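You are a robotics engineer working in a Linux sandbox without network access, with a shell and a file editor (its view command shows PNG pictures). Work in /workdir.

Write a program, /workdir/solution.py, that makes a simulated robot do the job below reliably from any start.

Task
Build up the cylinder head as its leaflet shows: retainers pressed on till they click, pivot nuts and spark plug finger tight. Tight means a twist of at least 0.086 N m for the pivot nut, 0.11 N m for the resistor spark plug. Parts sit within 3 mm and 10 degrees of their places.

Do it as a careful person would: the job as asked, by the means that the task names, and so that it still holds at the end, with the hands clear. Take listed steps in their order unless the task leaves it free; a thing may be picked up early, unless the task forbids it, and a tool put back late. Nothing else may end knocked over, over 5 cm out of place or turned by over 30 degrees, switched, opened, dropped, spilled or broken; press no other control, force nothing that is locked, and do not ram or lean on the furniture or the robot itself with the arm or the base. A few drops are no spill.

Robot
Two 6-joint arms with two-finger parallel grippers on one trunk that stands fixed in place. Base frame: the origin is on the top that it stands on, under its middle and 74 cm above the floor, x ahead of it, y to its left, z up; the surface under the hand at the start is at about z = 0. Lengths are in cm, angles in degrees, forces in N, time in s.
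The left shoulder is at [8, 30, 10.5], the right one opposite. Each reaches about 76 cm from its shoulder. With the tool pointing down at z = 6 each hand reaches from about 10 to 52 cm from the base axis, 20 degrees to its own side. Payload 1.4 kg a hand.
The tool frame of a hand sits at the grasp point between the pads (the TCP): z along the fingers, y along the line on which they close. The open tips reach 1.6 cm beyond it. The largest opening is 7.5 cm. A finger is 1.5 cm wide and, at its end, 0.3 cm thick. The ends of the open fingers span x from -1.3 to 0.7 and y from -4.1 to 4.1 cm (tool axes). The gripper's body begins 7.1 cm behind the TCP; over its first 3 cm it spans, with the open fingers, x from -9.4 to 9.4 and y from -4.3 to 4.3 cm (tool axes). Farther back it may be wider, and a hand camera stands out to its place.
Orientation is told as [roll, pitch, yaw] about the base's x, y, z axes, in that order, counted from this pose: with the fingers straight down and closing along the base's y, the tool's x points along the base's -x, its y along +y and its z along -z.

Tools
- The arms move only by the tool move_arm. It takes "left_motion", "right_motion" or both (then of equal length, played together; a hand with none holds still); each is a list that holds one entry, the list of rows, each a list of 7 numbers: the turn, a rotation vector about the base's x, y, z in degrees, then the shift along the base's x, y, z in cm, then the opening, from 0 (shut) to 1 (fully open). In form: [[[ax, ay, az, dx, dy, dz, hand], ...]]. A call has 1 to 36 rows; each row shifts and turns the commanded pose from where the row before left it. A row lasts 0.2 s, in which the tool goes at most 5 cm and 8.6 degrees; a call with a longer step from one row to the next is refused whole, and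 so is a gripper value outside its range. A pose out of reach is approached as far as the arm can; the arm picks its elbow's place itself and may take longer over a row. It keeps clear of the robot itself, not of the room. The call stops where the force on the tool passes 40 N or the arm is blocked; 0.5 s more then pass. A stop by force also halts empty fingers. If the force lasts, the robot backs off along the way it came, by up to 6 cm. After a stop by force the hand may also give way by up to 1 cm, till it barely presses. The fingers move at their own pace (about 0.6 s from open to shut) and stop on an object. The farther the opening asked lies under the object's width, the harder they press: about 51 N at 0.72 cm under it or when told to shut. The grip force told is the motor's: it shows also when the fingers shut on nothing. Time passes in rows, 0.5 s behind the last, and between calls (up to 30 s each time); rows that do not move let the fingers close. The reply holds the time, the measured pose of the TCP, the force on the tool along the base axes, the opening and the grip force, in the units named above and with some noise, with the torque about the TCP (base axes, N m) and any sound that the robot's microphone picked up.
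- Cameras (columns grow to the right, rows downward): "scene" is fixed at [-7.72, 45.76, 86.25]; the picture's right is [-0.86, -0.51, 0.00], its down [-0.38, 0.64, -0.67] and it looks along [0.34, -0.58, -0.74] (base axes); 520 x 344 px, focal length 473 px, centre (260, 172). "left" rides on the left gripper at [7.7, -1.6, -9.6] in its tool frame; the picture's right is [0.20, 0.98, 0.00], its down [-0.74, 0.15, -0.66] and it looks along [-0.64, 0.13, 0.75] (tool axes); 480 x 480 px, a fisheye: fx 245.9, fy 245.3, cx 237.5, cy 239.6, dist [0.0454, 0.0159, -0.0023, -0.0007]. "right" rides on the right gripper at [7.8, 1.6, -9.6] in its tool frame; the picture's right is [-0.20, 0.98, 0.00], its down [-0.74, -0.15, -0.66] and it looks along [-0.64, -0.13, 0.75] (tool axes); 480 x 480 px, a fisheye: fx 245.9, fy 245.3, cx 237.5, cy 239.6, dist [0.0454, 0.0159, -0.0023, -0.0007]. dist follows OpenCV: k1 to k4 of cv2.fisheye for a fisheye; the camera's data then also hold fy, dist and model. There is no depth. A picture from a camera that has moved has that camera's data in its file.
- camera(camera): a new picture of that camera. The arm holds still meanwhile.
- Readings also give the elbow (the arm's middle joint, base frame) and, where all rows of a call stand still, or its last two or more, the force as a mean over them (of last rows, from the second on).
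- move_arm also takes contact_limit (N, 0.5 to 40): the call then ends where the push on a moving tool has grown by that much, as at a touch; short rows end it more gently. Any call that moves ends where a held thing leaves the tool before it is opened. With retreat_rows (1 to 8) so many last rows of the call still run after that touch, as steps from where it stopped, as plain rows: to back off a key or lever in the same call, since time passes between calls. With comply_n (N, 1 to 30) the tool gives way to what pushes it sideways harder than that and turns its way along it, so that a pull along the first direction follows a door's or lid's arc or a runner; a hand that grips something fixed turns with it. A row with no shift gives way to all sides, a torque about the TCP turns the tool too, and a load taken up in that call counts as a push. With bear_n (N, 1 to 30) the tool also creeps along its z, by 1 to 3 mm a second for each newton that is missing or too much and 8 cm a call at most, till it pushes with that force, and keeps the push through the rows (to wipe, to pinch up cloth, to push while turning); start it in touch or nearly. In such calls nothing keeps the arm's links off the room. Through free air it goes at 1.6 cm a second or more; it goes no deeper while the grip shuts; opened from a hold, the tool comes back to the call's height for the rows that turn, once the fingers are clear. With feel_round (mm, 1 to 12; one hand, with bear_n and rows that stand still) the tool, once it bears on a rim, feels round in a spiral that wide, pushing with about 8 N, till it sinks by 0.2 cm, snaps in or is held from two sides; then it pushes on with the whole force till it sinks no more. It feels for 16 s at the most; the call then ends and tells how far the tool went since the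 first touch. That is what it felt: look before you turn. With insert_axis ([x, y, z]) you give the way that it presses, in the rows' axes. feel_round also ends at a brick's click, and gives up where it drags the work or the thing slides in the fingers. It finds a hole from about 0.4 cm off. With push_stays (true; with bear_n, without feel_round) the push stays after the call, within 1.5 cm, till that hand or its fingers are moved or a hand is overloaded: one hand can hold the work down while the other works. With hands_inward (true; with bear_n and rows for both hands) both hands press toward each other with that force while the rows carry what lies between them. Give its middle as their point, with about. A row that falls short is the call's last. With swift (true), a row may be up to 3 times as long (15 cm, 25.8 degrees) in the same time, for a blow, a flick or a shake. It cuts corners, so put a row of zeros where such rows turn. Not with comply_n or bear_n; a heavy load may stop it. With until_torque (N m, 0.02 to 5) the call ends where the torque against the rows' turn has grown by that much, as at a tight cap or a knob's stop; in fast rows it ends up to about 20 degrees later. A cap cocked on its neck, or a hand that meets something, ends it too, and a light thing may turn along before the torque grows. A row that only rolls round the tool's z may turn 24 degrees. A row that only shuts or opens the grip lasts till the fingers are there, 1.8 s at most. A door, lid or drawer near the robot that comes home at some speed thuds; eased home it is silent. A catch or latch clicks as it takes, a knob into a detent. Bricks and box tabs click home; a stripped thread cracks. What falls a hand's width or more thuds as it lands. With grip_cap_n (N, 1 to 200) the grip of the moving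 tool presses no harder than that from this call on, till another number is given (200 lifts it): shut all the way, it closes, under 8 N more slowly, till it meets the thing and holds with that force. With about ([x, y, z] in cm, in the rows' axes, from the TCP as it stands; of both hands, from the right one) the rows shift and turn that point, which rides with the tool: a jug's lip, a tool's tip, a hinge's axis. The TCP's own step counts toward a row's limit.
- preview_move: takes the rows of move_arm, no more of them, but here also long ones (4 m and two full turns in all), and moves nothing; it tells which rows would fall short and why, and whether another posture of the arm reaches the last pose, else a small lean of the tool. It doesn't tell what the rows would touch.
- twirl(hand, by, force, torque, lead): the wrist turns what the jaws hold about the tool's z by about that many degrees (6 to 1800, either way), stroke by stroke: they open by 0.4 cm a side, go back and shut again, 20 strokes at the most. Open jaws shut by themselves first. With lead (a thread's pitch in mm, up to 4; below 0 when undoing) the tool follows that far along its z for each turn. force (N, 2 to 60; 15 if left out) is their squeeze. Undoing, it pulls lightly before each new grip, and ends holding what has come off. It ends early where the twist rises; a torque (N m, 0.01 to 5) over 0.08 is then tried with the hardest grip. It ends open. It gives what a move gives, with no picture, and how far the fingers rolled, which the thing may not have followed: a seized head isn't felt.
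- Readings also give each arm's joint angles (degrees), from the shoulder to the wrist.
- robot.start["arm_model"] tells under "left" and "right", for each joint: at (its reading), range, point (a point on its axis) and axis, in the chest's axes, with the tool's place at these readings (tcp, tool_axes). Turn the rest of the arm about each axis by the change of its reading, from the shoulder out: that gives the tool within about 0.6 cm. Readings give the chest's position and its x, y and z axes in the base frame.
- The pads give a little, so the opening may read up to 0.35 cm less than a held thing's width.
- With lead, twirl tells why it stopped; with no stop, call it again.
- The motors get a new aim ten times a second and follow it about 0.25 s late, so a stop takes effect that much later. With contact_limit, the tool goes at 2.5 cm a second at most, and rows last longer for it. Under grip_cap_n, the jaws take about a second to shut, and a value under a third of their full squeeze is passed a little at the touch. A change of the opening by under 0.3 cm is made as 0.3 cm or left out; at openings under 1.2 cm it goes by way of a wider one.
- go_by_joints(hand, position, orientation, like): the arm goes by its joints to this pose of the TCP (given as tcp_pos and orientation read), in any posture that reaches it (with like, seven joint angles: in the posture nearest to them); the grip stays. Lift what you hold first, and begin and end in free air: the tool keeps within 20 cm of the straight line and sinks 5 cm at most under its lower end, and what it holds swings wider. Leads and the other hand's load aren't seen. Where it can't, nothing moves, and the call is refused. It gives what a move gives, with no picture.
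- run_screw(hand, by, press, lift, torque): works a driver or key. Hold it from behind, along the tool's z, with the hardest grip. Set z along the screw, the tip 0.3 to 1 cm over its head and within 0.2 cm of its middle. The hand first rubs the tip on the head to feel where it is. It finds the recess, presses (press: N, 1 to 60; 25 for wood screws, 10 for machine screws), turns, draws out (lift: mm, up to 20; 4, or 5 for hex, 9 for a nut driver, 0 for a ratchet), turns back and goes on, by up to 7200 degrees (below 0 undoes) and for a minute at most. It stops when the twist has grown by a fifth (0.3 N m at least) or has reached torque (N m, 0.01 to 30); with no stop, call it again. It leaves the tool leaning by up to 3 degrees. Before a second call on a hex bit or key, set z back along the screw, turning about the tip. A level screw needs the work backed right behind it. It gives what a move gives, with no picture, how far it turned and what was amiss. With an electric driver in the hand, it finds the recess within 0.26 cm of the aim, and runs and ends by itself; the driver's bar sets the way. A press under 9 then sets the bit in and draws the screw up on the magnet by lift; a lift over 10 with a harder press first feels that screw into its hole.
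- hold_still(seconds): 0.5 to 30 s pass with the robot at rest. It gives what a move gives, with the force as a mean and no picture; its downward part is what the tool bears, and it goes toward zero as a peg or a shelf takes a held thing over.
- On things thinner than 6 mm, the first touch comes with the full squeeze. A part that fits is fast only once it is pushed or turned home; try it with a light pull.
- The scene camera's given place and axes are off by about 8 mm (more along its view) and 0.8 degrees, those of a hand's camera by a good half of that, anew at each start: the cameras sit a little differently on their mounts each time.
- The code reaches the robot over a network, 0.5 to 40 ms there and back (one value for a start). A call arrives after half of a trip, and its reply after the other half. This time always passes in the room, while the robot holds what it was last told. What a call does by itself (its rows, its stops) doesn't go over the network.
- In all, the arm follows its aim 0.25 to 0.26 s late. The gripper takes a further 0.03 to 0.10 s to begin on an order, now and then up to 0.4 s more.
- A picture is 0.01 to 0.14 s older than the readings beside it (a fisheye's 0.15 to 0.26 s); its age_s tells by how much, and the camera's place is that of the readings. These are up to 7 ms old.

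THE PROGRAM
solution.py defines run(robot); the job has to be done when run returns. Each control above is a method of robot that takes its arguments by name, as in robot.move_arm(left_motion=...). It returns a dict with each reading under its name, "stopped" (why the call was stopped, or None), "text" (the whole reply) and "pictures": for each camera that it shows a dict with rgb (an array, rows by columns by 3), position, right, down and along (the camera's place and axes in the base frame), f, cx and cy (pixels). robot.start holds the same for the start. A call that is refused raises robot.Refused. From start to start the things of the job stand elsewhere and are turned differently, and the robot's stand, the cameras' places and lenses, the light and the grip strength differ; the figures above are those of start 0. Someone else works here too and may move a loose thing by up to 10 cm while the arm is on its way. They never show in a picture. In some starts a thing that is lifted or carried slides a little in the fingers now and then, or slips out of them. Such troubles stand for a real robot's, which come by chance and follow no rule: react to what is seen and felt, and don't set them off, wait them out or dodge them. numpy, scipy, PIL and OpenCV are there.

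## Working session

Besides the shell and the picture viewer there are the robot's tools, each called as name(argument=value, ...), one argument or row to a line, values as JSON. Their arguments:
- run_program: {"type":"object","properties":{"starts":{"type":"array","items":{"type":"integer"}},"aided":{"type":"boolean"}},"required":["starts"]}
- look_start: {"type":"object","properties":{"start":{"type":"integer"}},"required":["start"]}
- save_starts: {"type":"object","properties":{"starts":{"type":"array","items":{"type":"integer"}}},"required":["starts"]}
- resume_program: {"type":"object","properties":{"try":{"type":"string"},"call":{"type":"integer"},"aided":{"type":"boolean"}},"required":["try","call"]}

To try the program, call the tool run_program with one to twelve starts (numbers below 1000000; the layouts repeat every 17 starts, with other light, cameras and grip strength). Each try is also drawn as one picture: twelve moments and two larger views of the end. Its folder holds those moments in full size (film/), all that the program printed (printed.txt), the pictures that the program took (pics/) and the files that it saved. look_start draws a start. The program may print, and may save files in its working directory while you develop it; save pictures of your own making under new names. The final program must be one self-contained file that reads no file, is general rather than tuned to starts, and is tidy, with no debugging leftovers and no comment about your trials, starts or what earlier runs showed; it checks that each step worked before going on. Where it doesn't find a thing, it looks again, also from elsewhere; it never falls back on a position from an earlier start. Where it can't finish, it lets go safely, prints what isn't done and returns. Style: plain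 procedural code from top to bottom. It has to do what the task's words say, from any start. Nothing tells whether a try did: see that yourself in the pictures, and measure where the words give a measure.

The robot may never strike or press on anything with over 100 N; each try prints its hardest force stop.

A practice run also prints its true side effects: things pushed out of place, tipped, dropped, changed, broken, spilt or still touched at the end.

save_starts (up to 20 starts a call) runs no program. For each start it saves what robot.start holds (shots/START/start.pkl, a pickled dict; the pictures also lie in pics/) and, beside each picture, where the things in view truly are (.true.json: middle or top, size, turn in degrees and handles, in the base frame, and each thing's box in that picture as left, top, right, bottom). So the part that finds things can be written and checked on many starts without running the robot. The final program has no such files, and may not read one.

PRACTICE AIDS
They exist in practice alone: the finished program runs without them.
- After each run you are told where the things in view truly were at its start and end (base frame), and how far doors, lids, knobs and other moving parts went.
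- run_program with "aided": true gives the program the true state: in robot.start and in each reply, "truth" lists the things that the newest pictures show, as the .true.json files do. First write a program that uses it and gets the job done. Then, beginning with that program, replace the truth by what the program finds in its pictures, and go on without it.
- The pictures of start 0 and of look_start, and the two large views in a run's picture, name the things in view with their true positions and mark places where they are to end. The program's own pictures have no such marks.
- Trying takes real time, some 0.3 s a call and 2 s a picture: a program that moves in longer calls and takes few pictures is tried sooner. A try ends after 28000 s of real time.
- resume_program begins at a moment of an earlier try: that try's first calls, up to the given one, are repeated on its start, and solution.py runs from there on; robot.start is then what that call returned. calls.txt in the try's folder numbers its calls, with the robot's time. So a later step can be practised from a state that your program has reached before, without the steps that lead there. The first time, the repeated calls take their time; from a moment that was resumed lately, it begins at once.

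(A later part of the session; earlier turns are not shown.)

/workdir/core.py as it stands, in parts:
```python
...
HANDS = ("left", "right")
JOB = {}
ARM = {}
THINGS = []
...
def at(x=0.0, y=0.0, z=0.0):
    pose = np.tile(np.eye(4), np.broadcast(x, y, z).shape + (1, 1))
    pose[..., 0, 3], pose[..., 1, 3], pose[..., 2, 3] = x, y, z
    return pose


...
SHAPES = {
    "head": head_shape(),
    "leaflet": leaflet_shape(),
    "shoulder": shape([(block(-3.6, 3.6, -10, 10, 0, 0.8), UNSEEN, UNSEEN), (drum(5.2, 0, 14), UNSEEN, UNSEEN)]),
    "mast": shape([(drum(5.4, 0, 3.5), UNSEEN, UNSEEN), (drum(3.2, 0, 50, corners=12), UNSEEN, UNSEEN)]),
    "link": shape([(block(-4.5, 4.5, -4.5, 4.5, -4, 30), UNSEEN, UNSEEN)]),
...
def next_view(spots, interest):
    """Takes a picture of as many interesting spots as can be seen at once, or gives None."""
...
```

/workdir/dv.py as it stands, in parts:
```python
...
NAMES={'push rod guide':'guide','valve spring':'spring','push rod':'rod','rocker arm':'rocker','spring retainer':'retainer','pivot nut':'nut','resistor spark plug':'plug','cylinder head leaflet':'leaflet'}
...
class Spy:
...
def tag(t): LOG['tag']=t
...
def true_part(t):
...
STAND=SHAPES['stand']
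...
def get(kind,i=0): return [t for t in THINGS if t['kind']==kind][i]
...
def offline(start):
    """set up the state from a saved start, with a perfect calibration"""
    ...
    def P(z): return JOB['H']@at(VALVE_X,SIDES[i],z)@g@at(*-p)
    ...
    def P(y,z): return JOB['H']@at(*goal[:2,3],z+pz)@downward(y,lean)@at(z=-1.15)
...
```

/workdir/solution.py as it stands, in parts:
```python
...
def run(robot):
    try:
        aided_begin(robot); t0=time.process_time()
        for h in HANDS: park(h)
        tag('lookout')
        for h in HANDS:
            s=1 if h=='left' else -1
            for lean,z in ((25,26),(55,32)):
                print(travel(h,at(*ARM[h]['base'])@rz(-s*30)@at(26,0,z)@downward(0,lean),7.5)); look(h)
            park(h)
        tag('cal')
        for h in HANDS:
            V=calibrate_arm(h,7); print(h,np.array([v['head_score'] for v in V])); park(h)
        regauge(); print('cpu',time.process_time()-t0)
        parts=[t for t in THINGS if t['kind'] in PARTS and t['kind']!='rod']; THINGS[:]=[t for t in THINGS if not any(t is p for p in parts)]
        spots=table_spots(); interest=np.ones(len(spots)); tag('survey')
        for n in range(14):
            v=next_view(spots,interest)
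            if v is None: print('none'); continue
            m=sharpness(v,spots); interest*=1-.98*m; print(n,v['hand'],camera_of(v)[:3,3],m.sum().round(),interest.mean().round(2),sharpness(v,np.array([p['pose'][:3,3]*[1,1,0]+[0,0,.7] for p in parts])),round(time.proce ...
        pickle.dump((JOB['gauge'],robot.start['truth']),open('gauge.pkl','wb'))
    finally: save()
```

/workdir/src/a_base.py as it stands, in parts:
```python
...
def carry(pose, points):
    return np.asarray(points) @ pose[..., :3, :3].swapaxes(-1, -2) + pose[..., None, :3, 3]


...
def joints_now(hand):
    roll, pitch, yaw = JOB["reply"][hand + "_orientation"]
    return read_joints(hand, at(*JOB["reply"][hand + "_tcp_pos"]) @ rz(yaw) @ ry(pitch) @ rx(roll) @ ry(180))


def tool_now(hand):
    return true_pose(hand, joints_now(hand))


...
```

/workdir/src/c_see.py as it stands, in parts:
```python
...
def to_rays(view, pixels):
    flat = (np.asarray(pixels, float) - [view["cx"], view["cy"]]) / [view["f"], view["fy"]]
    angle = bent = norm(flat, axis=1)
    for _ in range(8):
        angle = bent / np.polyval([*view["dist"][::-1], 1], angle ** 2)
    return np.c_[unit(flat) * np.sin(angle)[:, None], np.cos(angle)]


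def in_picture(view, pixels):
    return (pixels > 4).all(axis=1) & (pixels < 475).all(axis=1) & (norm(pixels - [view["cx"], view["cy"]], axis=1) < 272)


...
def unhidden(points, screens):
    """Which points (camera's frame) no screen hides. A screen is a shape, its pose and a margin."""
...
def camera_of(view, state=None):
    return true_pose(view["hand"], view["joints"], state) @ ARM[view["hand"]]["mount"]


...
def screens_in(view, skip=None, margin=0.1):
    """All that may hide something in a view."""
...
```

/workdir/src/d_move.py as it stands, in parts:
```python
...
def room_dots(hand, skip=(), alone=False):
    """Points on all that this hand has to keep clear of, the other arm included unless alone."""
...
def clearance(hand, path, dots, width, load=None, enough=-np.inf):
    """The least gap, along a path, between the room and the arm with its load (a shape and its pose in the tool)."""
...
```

View /workdir/v/a.png

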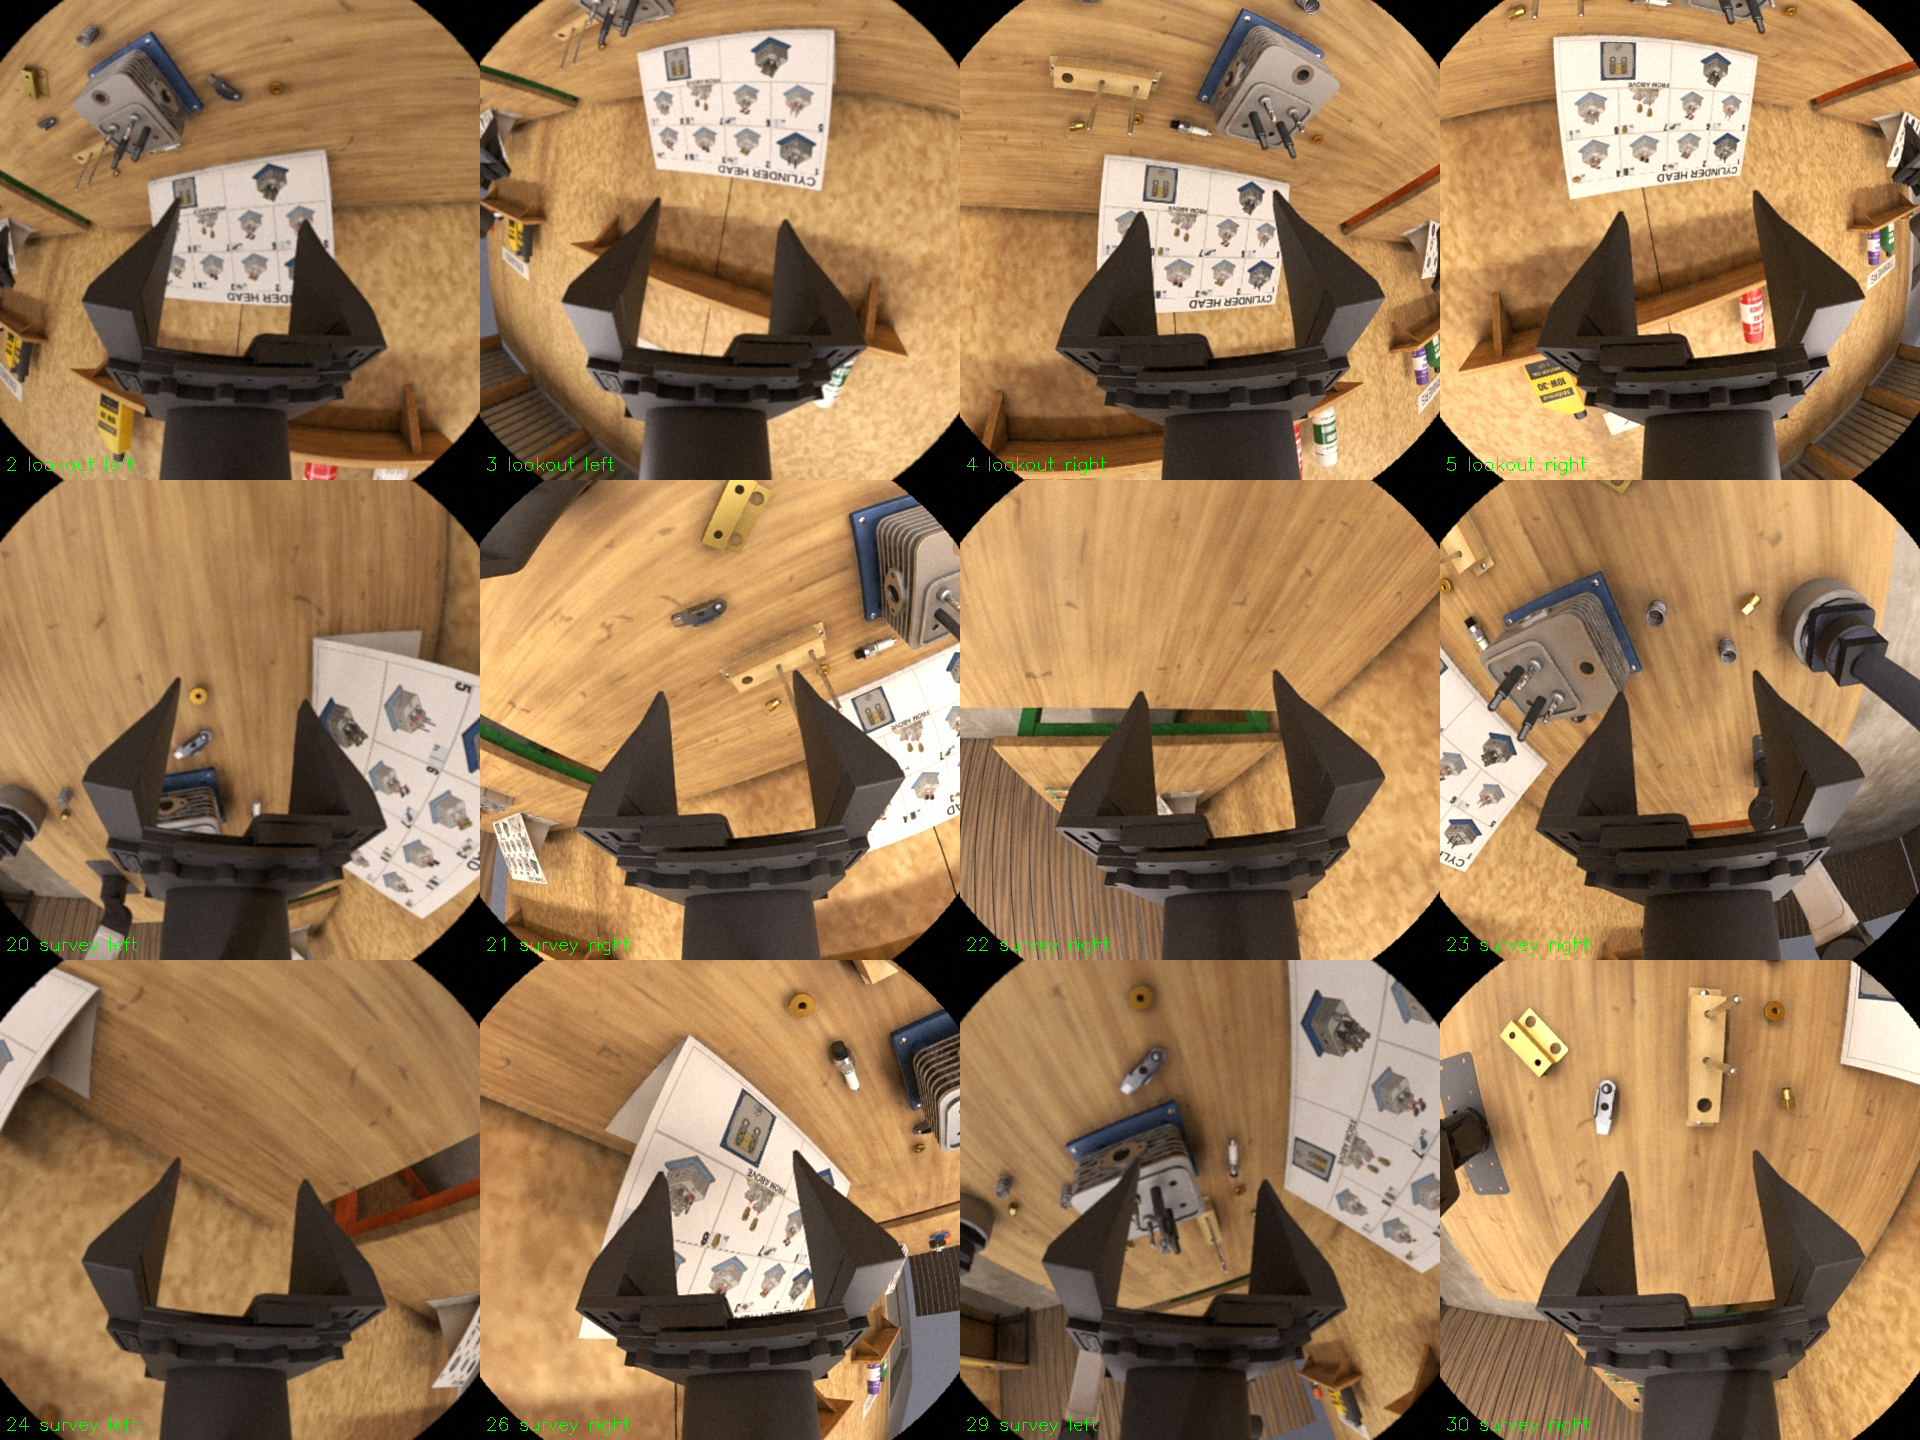

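```bash
cd /workdir && python3 - <<'EOF'
s=open('solution.py').read()
a=s.index("        for n in range(14):"); b=s.index("        pickle.dump((JOB['gauge']")
s=s[:a]+'''        for n,p in enumerate([get('stand')]+parts):
            JOB['floor']=13 if n%2==0 else 5; tag('near '+p['kind'])
            v=next_view(spots,np.exp(-norm(spots-p['pose'][:3,3],axis=1)**2/8)+1e-9)
            if v is None: print('none',p['kind']); continue
'''+s[b:]
open('solution.py','w').write(s)
EOF
```

```text
(no output)
```

run_program(
  starts=[18,19,21,22,23,24,25,26],
  aided=true,
)

```text
start 18: the program ran to its end; ended at 144 s after 69 calls; force stops 0; side effects: none; picture: runs/027_start18/film.png
truly, at the start (base frame, cm): push rod guide middle [26.9, 3.1, 0.8], turned 12.0 degrees; valve spring middle [38.3, 35.2, 1.5], turned 62.0 degrees; push rod middle [41.1, 0.3, 6.1], turned -90.0 degrees; rocker arm middle [27.1, -20.9, 0.9], turned -8.0 degrees; push rod middle [41.1, -4.1, 6.1], turned -90.0 degrees; rocker arm middle [49.3, -2.1, 0.9], turned 144.0 degrees; spring retainer middle [39.2, 30.5, 0.5], turned -66.0 degrees; pivot nut middle [46.9, -9.3, 0.8], turned 4.0 degrees; spring retainer middle [47.7, 10.2, 0.5], turned -22.0 degrees; pivot nut middle [36.6, -21.7, 0.8], turned -42.0 degrees; resistor spark plug middle [48.8, 18.3, 0.9], turned -171.0 degrees; cylinder head leaflet middle [65.0, 20.7, 13.3], turned -90.0 degrees
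truly, at the end (base frame, cm): push rod guide middle [26.9, 3.1, 0.8], turned 12.0 degrees; valve spring middle [38.3, 35.2, 1.5], turned 62.0 degrees; push rod middle [41.1, 0.3, 6.1], turned -90.0 degrees; rocker arm middle [27.1, -20.9, 0.9], turned -8.0 degrees; valve spring middle [21.6, 8.5, 1.5], turned 169.0 degrees; push rod middle [41.1, -4.1, 6.1], turned -90.0 degrees; rocker arm middle [49.3, -2.1, 0.9], turned 144.0 degrees; spring retainer middle [39.2, 30.5, 0.5], turned -66.0 degrees; pivot nut middle [46.9, -9.3, 0.8], turned 4.0 degrees; spring retainer middle [47.7, 10.2, 0.5], turned -22.0 degrees; pivot nut middle [36.6, -21.7, 0.8], turned -42.0 degrees; resistor spark plug middle [48.8, 18.3, 0.9], turned -171.0 degrees; cylinder head leaflet middle [65.0, 20.7, 13.3], turned -90.0 degrees
True
True
True
True
left [0.62 0.68 0.66 0.63 0.67 0.59 0.64]
right [0.74 0.55 0.7  0.75 0.76 0.78 0.73]
cpu 3.222775574

start 19: the program ran to its end; ended at 151 s after 71 calls; force stops 0; side effects: none; picture: runs/027_start19/film.png
truly, at the start (base frame, cm): push rod guide middle [19.4, 1.0, 0.8], turned -97.0 degrees; valve spring middle [41.3, 31.9, 1.5], turned -130.0 degrees; push rod middle [41.1, -9.7, 6.1], turned -90.0 degrees; rocker arm middle [54.4, -15.9, 0.9], turned -11.0 degrees; valve spring middle [47.4, 3.1, 1.5], turned -11.0 degrees; push rod middle [41.1, -14.1, 6.1], turned -90.0 degrees; rocker arm middle [22.3, 16.6, 0.9], turned -42.0 degrees; spring retainer middle [34.7, 20.8, 0.5], turned -170.0 degrees; pivot nut middle [36.6, -4.4, 0.8], turned 9.0 degrees; spring retainer middle [41.1, 18.3, 0.5], turned 123.0 degrees; pivot nut middle [49.6, -4.2, 0.8], turned 124.0 degrees; resistor spark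 plug middle [24.2, -3.5, 0.9], turned 33.0 degrees; cylinder head leaflet middle [65.4, 13.9, 13.3], turned -82.0 degrees
truly, at the end (base frame, cm): push rod guide middle [19.4, 1.0, 0.8], turned -97.0 degrees; valve spring middle [41.3, 31.9, 1.5], turned -130.0 degrees; push rod middle [41.1, -9.7, 6.1], turned -90.0 degrees; rocker arm middle [54.4, -15.9, 0.9], turned -11.0 degrees; valve spring middle [47.4, 3.1, 1.5], turned -11.0 degrees; push rod middle [41.1, -14.1, 6.1], turned -90.0 degrees; rocker arm middle [22.3, 16.6, 0.9], turned -42.0 degrees; spring retainer middle [34.7, 20.8, 0.5], turned -170.0 degrees; pivot nut middle [36.6, -4.4, 0.8], turned 9.0 degrees; pivot nut middle [49.6, -4.2, 0.8], turned 124.0 degrees; resistor spark plug middle [24.2, -3.5, 0.9], turned 33.0 degrees; cylinder head leaflet middle [65.4, 13.9, 13.3], turned -82.0 degrees
True
True
True
True
left [0.68 0.75 0.76 0.51 0.67 0.75 0.66]
right [0.75 0.77 0.77 0.81 0.77 0.78 0.73]
cpu 3.5480980360000003

start 21: the program ran to its end; ended at 148 s after 71 calls; force stops 0; side effects: none; picture: runs/027_start21/film.png
truly, at the start (base frame, cm): push rod guide middle [48.0, 3.0, 0.8], turned 86.0 degrees; valve spring middle [38.9, 6.6, 1.5], turned 72.0 degrees; push rod middle [41.1, -19.7, 6.1], turned -90.0 degrees; rocker arm middle [26.3, 9.9, 0.9], turned -66.0 degrees; valve spring middle [32.6, 25.9, 1.5], turned 100.0 degrees; push rod middle [41.1, -24.1, 6.1], turned -90.0 degrees; rocker arm middle [46.5, -9.3, 0.9], turned 110.0 degrees; spring retainer middle [40.4, 14.7, 0.5], turned 40.0 degrees; pivot nut middle [46.6, -30.5, 0.8], turned 166.0 degrees; spring retainer middle [20.2, -16.2, 0.5], turned -61.0 degrees; pivot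 nut middle [36.6, -33.5, 0.8], turned -53.0 degrees; resistor spark plug middle [20.4, -1.6, 0.9], turned -104.0 degrees; cylinder head leaflet middle [64.4, -3.2, 13.3], turned -98.0 degrees
truly, at the end (base frame, cm): push rod guide middle [48.0, 3.0, 0.8], turned 86.0 degrees; valve spring middle [38.9, 6.6, 1.5], turned 72.0 degrees; push rod middle [41.1, -19.7, 6.1], turned -90.0 degrees; rocker arm middle [26.3, 9.9, 0.9], turned -66.0 degrees; valve spring middle [32.6, 25.9, 1.5], turned 100.0 degrees; push rod middle [41.1, -24.1, 6.1], turned -90.0 degrees; rocker arm middle [46.5, -9.3, 0.9], turned 110.0 degrees; spring retainer middle [40.4, 14.7, 0.5], turned 40.0 degrees; pivot nut middle [46.6, -30.5, 0.8], turned 166.0 degrees; spring retainer middle [20.2, -16.2, 0.5], turned -61.0 degrees; pivot nut middle [36.6, -33.5, 0.8], turned -53.0 degrees; resistor spark plug middle [20.4, -1.6, 0.9], turned -104.0 degrees; cylinder head leaflet middle [64.4, -3.2, 13.3], turned -98.0 degrees
True
True
True
True
left [0.75 0.74 0.72 0.76 0.71 0.78 0.71]
right [0.71 0.68 0.76 0.74 0.73 0.74 0.7 ]
cpu 3.391600629

start 22: the program ran to its end; ended at 148 s after 74 calls; force stops 1, the hardest at 40 N; side effects: none; picture: runs/027_start22/film.png
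truly, at the start (base frame, cm): push rod guide middle [24.6, 13.5, 0.8], turned 97.0 degrees; valve spring middle [39.0, 12.8, 1.5], turned -55.0 degrees; push rod middle [41.1, -19.7, 6.1], turned -90.0 degrees; rocker arm middle [17.5, -7.3, 0.9], turned -49.0 degrees; valve spring middle [37.2, 20.4, 1.5], turned -139.0 degrees; push rod middle [41.1, -24.1, 6.1], turned -90.0 degrees; rocker arm middle [32.2, -32.3, 0.9], turned 48.0 degrees; spring retainer middle [43.6, 8.5, 0.5], turned 4.0 degrees; pivot nut middle [20.0, -15.5, 0.8], turned -48.0 degrees; spring retainer middle [34.0, 7.5, 0.5], turned -36.0 degrees; pivot nut middle [30.8, -25.6, 0.8], turned -64.0 degrees; resistor spark plug middle [26.6, -15.9, 0.9], turned -28.0 degrees; cylinder head leaflet middle [60.4, -11.3, 13.3], turned -88.0 degrees
truly, at the end (base frame, cm): push rod guide middle [24.6, 13.5, 0.8], turned 97.0 degrees; valve spring middle [39.0, 12.8, 1.5], turned -55.0 degrees; push rod middle [41.1, -19.7, 6.1], turned -90.0 degrees; rocker arm middle [17.5, -7.3, 0.9], turned -49.0 degrees; valve spring middle [37.2, 20.4, 1.5], turned -139.0 degrees; push rod middle [41.0, -23.7, 6.1], turned -103.0 degrees; rocker arm middle [32.2, -32.3, 0.9], turned 48.0 degrees; spring retainer middle [43.6, 8.5, 0.5], turned 4.0 degrees; pivot nut middle [20.0, -15.5, 0.8], turned -48.0 degrees; spring retainer middle [34.0, 7.5, 0.5], turned -36.0 degrees; pivot nut middle [30.8, -25.6, 0.8], turned -64.0 degrees; resistor spark plug middle [26.6, -15.9, 0.9], turned -28.0 degrees; cylinder head leaflet middle [60.4, -11.3, 13.3], turned -88.0 degrees
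True
True
True
True
left [0.68 0.69 0.66 0.71 0.64 0.73 0.64]
right [0.66 0.71 0.71 0.66 0.72 0.71 0.65]
cpu 3.299661612
   ! 61 move_arm ['stopped in row 11 (right hand): the force on the tool passed its limit at 40 N (the readings are from after the stop); the commanded pose is now the measured one']

start 23: the program ran to its end; ended at 150 s after 70 calls; force stops 0; side effects: none; picture: runs/027_start23/film.png
truly, at the start (base frame, cm): push rod guide middle [42.0, 20.2, 0.8], turned -83.0 degrees; valve spring middle [14.2, 9.7, 1.5], turned -136.0 degrees; push rod middle [41.1, -9.7, 6.1], turned -90.0 degrees; rocker arm middle [24.7, -1.6, 0.9], turned -145.0 degrees; valve spring middle [36.4, 22.0, 1.5], turned -64.0 degrees; push rod middle [41.1, -14.1, 6.1], turned -90.0 degrees; rocker arm middle [26.6, -24.7, 0.9], turned -93.0 degrees; spring retainer middle [23.7, 8.0, 0.5], turned 114.0 degrees; pivot nut middle [33.2, -12.9, 0.8], turned -126.0 degrees; spring retainer middle [46.9, 4.8, 0.5], turned 124.0 degrees; pivot nut middle [25.3, -36.3, 0.8], turned 99.0 degrees; resistor spark plug middle [31.6, -21.2, 0.9], turned -116.0 degrees; cylinder head leaflet middle [65.2, 4.4, 13.3], turned -85.0 degrees
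truly, at the end (base frame, cm): push rod guide middle [42.0, 20.2, 0.8], turned -83.0 degrees; valve spring middle [14.2, 9.7, 1.5], turned -136.0 degrees; push rod middle [41.1, -9.7, 6.1], turned -90.0 degrees; rocker arm middle [24.7, -1.6, 0.9], turned -145.0 degrees; valve spring middle [36.4, 22.0, 1.5], turned -64.0 degrees; push rod middle [41.1, -14.1, 6.1], turned -90.0 degrees; rocker arm middle [26.6, -24.7, 0.9], turned -93.0 degrees; spring retainer middle [23.7, 8.0, 0.5], turned 114.0 degrees; pivot nut middle [33.2, -12.9, 0.8], turned -126.0 degrees; spring retainer middle [46.9, 4.8, 0.5], turned 124.0 degrees; pivot nut middle [25.3, -36.3, 0.8], turned 99.0 degrees; resistor spark plug middle [26.2, -15.8, 0.9], turned -115.0 degrees; cylinder head leaflet middle [65.2, 4.4, 13.3], turned -85.0 degrees
True
True
True
True
left [0.72 0.78 0.79 0.73 0.72 0.77 0.69]
right [0.73 0.74 0.73 0.79 0.75 0.79 0.8 ]
cpu 3.465638198

start 24: the program ran to its end; ended at 141 s after 72 calls; force stops 0; side effects: none; picture: runs/027_start24/film.png
truly, at the start (base frame, cm): push rod guide middle [47.7, 14.3, 0.8], turned -99.0 degrees; valve spring middle [38.3, 41.2, 1.5], turned -158.0 degrees; push rod middle [41.1, 0.3, 6.1], turned -90.0 degrees; rocker arm middle [13.1, -18.8, 0.9], turned 112.0 degrees; valve spring middle [19.7, 15.6, 1.5], turned -162.0 degrees; push rod middle [41.1, -4.1, 6.1], turned -90.0 degrees; rocker arm middle [16.2, 2.5, 0.9], turned 36.0 degrees; spring retainer middle [23.4, 8.9, 0.5], turned -45.0 degrees; pivot nut middle [22.4, -10.6, 0.8], turned 147.0 degrees; spring retainer middle [42.2, 27.8, 0.5], turned -21.0 degrees; pivot nut middle [25.4, 1.4, 0.8], turned 164.0 degrees; resistor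 spark plug middle [46.3, 1.1, 0.9], turned -116.0 degrees; cylinder head leaflet middle [65.2, 14.1, 13.3], turned -100.0 degrees
truly, at the end (base frame, cm): push rod guide middle [47.7, 14.3, 0.8], turned -99.0 degrees; valve spring middle [38.3, 41.2, 1.5], turned -158.0 degrees; push rod middle [41.1, 0.3, 6.1], turned -90.0 degrees; rocker arm middle [13.1, -18.8, 0.9], turned 112.0 degrees; valve spring middle [19.7, 15.6, 1.5], turned -162.0 degrees; push rod middle [41.1, -4.1, 6.1], turned -90.0 degrees; rocker arm middle [16.2, 2.5, 0.9], turned 36.0 degrees; spring retainer middle [23.4, 8.9, 0.5], turned -45.0 degrees; pivot nut middle [22.4, -10.6, 0.8], turned 147.0 degrees; spring retainer middle [42.2, 27.8, 0.5], turned -21.0 degrees; pivot nut middle [25.4, 1.4, 0.8], turned 164.0 degrees; resistor spark plug middle [46.3, 1.1, 0.9], turned -116.0 degrees; cylinder head leaflet middle [65.2, 14.1, 13.3], turned -100.0 degrees
True
True
True
True
left [0.71 0.73 0.73 0.73 0.79 0.73 0.76]
right [0.77 0.79 0.7  0.73 0.72 0.72 0.74]
cpu 3.239737007

start 25: the program ran to its end; ended at 132 s after 69 calls; force stops 0; side effects: none; picture: runs/027_start25/film.png
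truly, at the start (base frame, cm): push rod guide middle [41.2, 9.5, 0.8], turned 171.0 degrees; valve spring middle [46.8, 18.7, 1.5], turned -127.0 degrees; push rod middle [41.1, -19.7, 6.1], turned -90.0 degrees; rocker arm middle [23.3, 6.8, 0.9], turned -97.0 degrees; valve spring middle [45.0, -12.8, 1.5], turned 14.0 degrees; push rod middle [41.1, -24.1, 6.1], turned -90.0 degrees; rocker arm middle [47.3, -4.0, 0.9], turned -53.0 degrees; spring retainer middle [37.1, 19.2, 0.5], turned 98.0 degrees; pivot nut middle [33.7, -15.5, 0.8], turned 24.0 degrees; spring retainer middle [29.7, 12.7, 0.5], turned -24.0 degrees; pivot nut middle [20.0, -15.6, 0.8], turned -122.0 degrees; resistor spark plug middle [37.0, 7.4, 0.9], turned -98.0 degrees; cylinder head leaflet middle [64.4, -8.2, 13.3], turned -85.0 degrees
truly, at the end (base frame, cm): push rod guide middle [41.2, 9.5, 0.8], turned 171.0 degrees; valve spring middle [46.8, 18.7, 1.5], turned -127.0 degrees; push rod middle [41.1, -19.7, 6.1], turned -90.0 degrees; rocker arm middle [23.3, 6.8, 0.9], turned -97.0 degrees; valve spring middle [45.0, -12.8, 1.5], turned 14.0 degrees; push rod middle [41.1, -24.1, 6.1], turned -90.0 degrees; rocker arm middle [47.3, -4.0, 0.9], turned -53.0 degrees; spring retainer middle [37.1, 19.2, 0.5], turned 98.0 degrees; pivot nut middle [33.7, -15.5, 0.8], turned 24.0 degrees; spring retainer middle [29.7, 12.7, 0.5], turned -24.0 degrees; pivot nut middle [20.0, -15.6, 0.8], turned -122.0 degrees; resistor spark plug middle [37.0, 7.4, 0.9], turned -98.0 degrees; cylinder head leaflet middle [64.4, -8.2, 13.3], turned -85.0 degrees
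True
True
True
True
left [0.67 0.65 0.65 0.67 0.63 0.68 0.62]
right [0.77 0.52 0.74 0.75 0.7  0.73 0.76]
cpu 3.211441507

start 26: the program ran to its end; ended at 138 s after 71 calls; force stops 1, the hardest at 40 N; side effects: none; picture: runs/027_start26/film.png
truly, at the start (base frame, cm): push rod guide middle [10.5, -3.5, 0.8], turned -152.0 degrees; valve spring middle [45.0, -13.5, 1.5], turned -8.0 degrees; push rod middle [41.1, -19.7, 6.1], turned -90.0 degrees; rocker arm middle [21.1, -14.5, 0.9], turned -145.0 degrees; valve spring middle [44.8, 21.8, 1.5], turned 49.0 degrees; push rod middle [41.1, -24.1, 6.1], turned -90.0 degrees; rocker arm middle [28.4, -28.2, 0.9], turned -73.0 degrees; spring retainer middle [40.7, 9.6, 0.5], turned 180.0 degrees; pivot nut middle [28.0, -18.4, 0.8], turned 124.0 degrees; spring retainer middle [34.2, 19.8, 0.5], turned 100.0 degrees; pivot nut middle [19.5, -32.7, 0.8], turned -36.0 degrees; resistor spark plug middle [18.9, -5.5, 0.9], turned 4.0 degrees; cylinder head leaflet middle [63.8, -9.0, 13.3], turned -94.0 degrees
truly, at the end (base frame, cm): push rod guide middle [10.5, -3.5, 0.8], turned -152.0 degrees; valve spring middle [45.0, -13.5, 1.5], turned -8.0 degrees; push rod middle [41.1, -19.7, 6.1], turned -90.0 degrees; rocker arm middle [21.1, -14.5, 0.9], turned -145.0 degrees; valve spring middle [44.8, 21.8, 1.5], turned 49.0 degrees; push rod middle [41.1, -24.1, 6.1], turned -90.0 degrees; spring retainer middle [40.7, 9.6, 0.5], turned 180.0 degrees; spring retainer middle [34.2, 19.8, 0.5], turned 100.0 degrees; resistor spark plug middle [18.9, -5.5, 0.9], turned 4.0 degrees; cylinder head leaflet middle [63.8, -9.0, 13.3], turned -94.0 degrees
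True
True
True
True
left [0.73 0.71 0.68 0.74 0.68 0.74 0.68]
right [0.75 0.75 0.73 0.72 0.74 0.76 0.69]
cpu 3.331736573
   ! 54 move_arm ['stopped in row 11 (left hand): the force on the tool passed its limit at 40 N (the readings are from after the stop); the commanded pose is now the measured one']
```

```bash
cd /workdir && cat > t9.py <<'EOF'
from dv import *
for run,n in (('027_start22',61),('027_start26',54)):
    D=pickle.load(open(f'runs/{run}/data.pkl','rb')); ARM.update(D['arm']); JOB['state']=D['state']
    for k in range(n-3,n+3):
        name,r,c=D['replies'][k]; JOB['reply']=r
        print(k+1,name,r['time_s'],[(h[0],tool_now(h)[:3,3].round(),joints_now(h).round(),r[h+'_force']) for h in HANDS])
    print([ (v['call'],v['tag']) for v in D['pics'] if abs(v['call']-n)<6])
EOF
python3 t9.py | sed 's/array//g'; grep -E "^ *(61|60)\b" runs/027_start22/calls.txt | cut -c1-1500
```

```text
59 move_arm 114.0 [('l', ([28., 40., 22.]), ([ 28., -16.,  84.,  91.,  -1.,   0.]), [0.1, 0.5, 1.3]), ('r', ([ 37., -32.,  11.]), ([-4., 20., 71., 91., -0., 18.]), [-2.1, 0.4, -0.9])]
60 114.0 s camera
61 117.0 s move_armTraceback (most recent call last):
  File "/workdir/t9.py", line 6, in <module>
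    print(k+1,name,r['time_s'],[(h[0],tool_now(h)[:3,3].round(),joints_now(h).round(),r[h+'_force']) for h in HANDS])
                   ~^^^^^^^^^^
KeyError: 'time_s'
```

View /workdir/runs/027_start22/film.png

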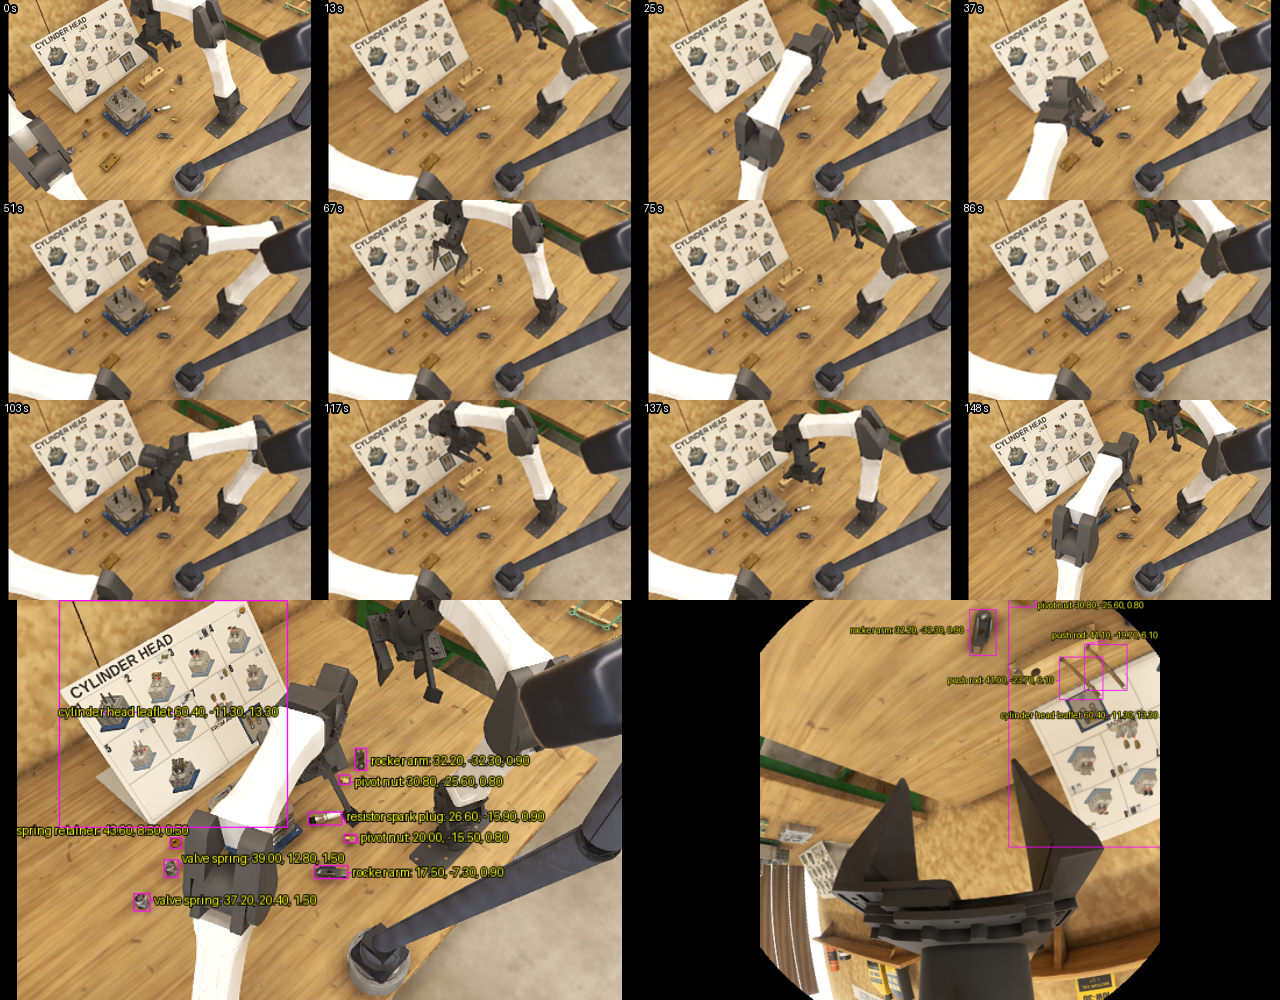

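```bash
cd /workdir && cat > t9.py <<'EOF'
from dv import *
for run,n,lay in (('027_start22',61,5),('027_start26',54,9)):
    offline(lay); D=pickle.load(open(f'runs/{run}/data.pkl','rb')); ARM.update(D['arm']); JOB['state']=D['state']
    for k in range(n-3,n+3):
        name,r,c=D['replies'][k]
        if name=='camera': continue
        JOB['reply']=r
        print(k+1,name,r['time_s'],[(h[0],tool_now(h)[:3,3].round(),joints_now(h).round(),r[h+'_force'],round(clearance(h,joints_now(h)[None],room_dots(h),7.5),1)) for h in HANDS])
    print([ (v['call'],v['tag']) for v in D['pics'] if abs(v['call']-n)<6])
EOF
python3 t9.py | sed -E 's/array|np.float64//g; s/ +/ /g'
```

```text
Traceback (most recent call last):
  File "/workdir/t9.py", line 8, in <module>
    print(k+1,name,r['time_s'],[(h[0],tool_now(h)[:3,3].round(),joints_now(h).round(),r[h+'_force'],round(clearance(h,joints_now(h)[None],room_dots(h),7.5),1)) for h in HANDS])
                                                                                                                                          ~~~~~~~~~^^^
  File "/workdir/core.py", line 645, in room_dots
    if thing is not ARM[hand]["held"] and not any(thing is skipped for skipped in skip)]
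                    ~~~~~~~~~^^^^^^^^
KeyError: 'held'
```

```bash
cd /workdir && sed -i "s/ARM.update(D\['arm'\]);/[ARM[h].update(D['arm'][h]) for h in HANDS];/" t9.py; python3 t9.py | sed -E 's/array|np.float64//g; s/ +/ /g'
```

```text
59 move_arm 114.0 [('l', ([28., 40., 22.]), ([ 28., -16., 84., 91., -1., 0.]), [0.1, 0.5, 1.3], 9.0), ('r', ([ 37., -32., 11.]), ([-4., 20., 71., 91., -0., 18.]), [-2.1, 0.4, -0.9], (3.6))]
61 move_arm 117.0 [('l', ([28., 40., 22.]), ([ 28., -16., 84., 91., -2., 0.]), [0.8, 0.1, 0.8], 9.0), ('r', ([ 40., -29., 14.]), ([ 17., 27., 60., 98., -30., 14.]), [-1.4, -1.6, -0.1], (0.7))]
62 move_arm 119.1 [('l', ([28., 40., 22.]), ([ 28., -16., 84., 91., -2., 0.]), [-0.5, 0.7, 0.2], 9.0), ('r', ([ 28., -39., 21.]), ([-25., -17., 87., 84., 7., 5.]), [0.7, 0.6, 1.0], 9.0)]
63 move_arm 122.3 [('l', ([46., 12., 18.]), ([-27., 20., 57., 77., 15., -6.]), [-1.3, 2.1, -1.3], (8.3)), ('r', ([ 28., -39., 21.]), ([-25., -17., 87., 84., 7., 5.]), [1.5, -0.9, 2.2], 9.0)]
[(57, 'near spring'), (60, 'near rocker'), (64, 'near retainer'), (66, 'near nut')]
52 move_arm 103.3 [('l', ([ 22., -13., 8.]), ([ -64., 41., 44., 92., 2., -102.]), [-0.4, 1.2, 0.4], (3.4)), ('r', ([ 28., -40., 22.]), ([-25., -15., 83., 84., 1., -2.]), [0.9, -1.4, 0.8], 9.0)]
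54 move_arm 106.3 [('l', ([36., 1., 12.]), ([-32., 29., 58., 77., -25., -12.]), [-0.4, -2.9, -0.5], (-0.1)), ('r', ([ 28., -40., 22.]), ([-24., -15., 83., 84., 1., -2.]), [-0.7, 0.8, -0.3], 9.0)]
55 move_arm 108.9 [('l', ([44., 29., 16.]), ([ 3., 13., 69., 76., -3., -23.]), [2.8, 0.0, 0.2], 9.0), ('r', ([ 28., -40., 22.]), ([-24., -15., 83., 84., 1., -2.]), [-1.0, 0.6, 0.8], 9.0)]
57 move_arm 111.5 [('l', ([28., 41., 22.]), ([ 27., -15., 83., 87., 3., -1.]), [0.4, -0.3, -0.5], 9.0), ('r', ([ 28., -40., 22.]), ([-24., -15., 83., 84., 1., -2.]), [-0.1, 0.3, 0.0], 9.0)]
[(50, 'near spring'), (53, 'near rocker'), (56, 'near spring'), (59, 'near rocker')]
```

```bash
cd /workdir && cat >> dv.py <<'EOF'
def load_survey(run):
    """state as at the end of a survey run; returns views and true things (my frame)"""
    D=pickle.load(open(f'/workdir/runs/{run}/data.pkl','rb')); G,T=pickle.load(open(f'/workdir/runs/{run}/gauge.pkl','rb'))
    ARM.update(D['arm']); JOB.update(state=D['state'],floor=0,gauge=G,reply=D['pics'][0]['reply'])
    THINGS[:]=[dict(kind='mast',shape=SHAPES['mast'],pose=at())]
    for h in HANDS: ARM[h]['held']=None; THINGS.append(dict(kind='shoulder',shape=SHAPES['shoulder'],pose=at(*ARM[h]['base'])))
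    JOB['head']=dict(kind='head',shape=SHAPES['head'],on_head=np.eye(4)); THINGS.append(JOB['head'])
    rods=np.mean([t['centre'] for t in T if t['name']=='push rod'],axis=0)
    true=[dict(kind='stand',shape=STAND,pose=G@at(*rods[:2]))]
    allT=list(T)
    for v in D['pics']:
        v['image']=v['rgb'].astype(np.float32)
        for t in v['truth']:
            if sum(u['name']==t['name'] for u in allT)<(1 if NAMES[t['name']] in('guide','plug','leaflet') else 2) and all(norm(np.subtract(u['centre'],t['centre']))>1 for u in allT): allT.append(t)
    for t in allT:
        k=NAMES[t['name']]; true.append(dict(kind=k,shape=SHAPES[k],pose=G@true_part(t)))
    THINGS.append([t for t in true if t['kind']=='leaflet'][0])
    return D['pics'],[t for t in true if t['kind']!='leaflet']
RUNS=['026_start17','026_start20']+[f'027_start{n}' for n in (18,19,21,22,23,24,25,26)]
EOF
cat > t10.py <<'EOF'
from dv import *
out=[]
for run,i in (('026_start17',21),('026_start17',29),('027_start22',23),('027_start25',24)):
    V,true=load_survey(run); v=V[i]; JOB['reply']=v['reply']
    t0=time.time()
    g=np.stack(np.meshgrid(np.arange(2,480,4),np.arange(2,480,4)),-1).reshape(-1,2); cam=camera_of(v); rays=to_rays(v,g); d=-cam[2,3]/np.minimum(rays@cam[2,:3],-1e-3); P=rays*d[:,None]; W=carry(cam,P)
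    ok=in_picture(v,g)&(d<60)&(W[:,0]>-4)&(abs(W[:,1])<57); ok[ok]=unhidden(P[ok],screens_in(v,None,.6)); ok=ok.reshape(120,120); print(time.time()-t0)
    lg=np.log(cv2.GaussianBlur(v['image'],(0,0),.8)+8); F=np.dstack([lg.mean(2),lg[...,0]-lg[...,1],lg[...,1]-lg[...,2]])
    S=cv2.resize(F,(120,120),interpolation=cv2.INTER_AREA); w=ok.astype('f4'); B=np.median(S[ok],0)+0*S
    for k in range(3):
        w=(ok*np.exp(-(((S-B)/[.4,.1,.1])**2).sum(2)/2)+1e-4*ok).astype('f4'); B=(cv2.GaussianBlur(S*w[...,None],(0,0),6)/(cv2.GaussianBlur(w,(0,0),6)[...,None]+1e-9))
    D=(F-cv2.resize(B,(480,480)))*cv2.resize(ok.astype('u1'),(480,480),interpolation=0)[...,None]
    out.append(np.hstack([v['rgb'][:,:,::-1]]+[cv2.cvtColor((128+D[...,k]*s).clip(0,255).astype('u1'),cv2.COLOR_GRAY2BGR) for k,s in enumerate((128,600,400))])[:330])
cv2.imwrite('v/a.png',np.vstack(out))
EOF
rm -f v/a.png; python3 t10.py
```

```text
0.02881932258605957
0.021054983139038086
0.02120065689086914
0.024353981018066406
```

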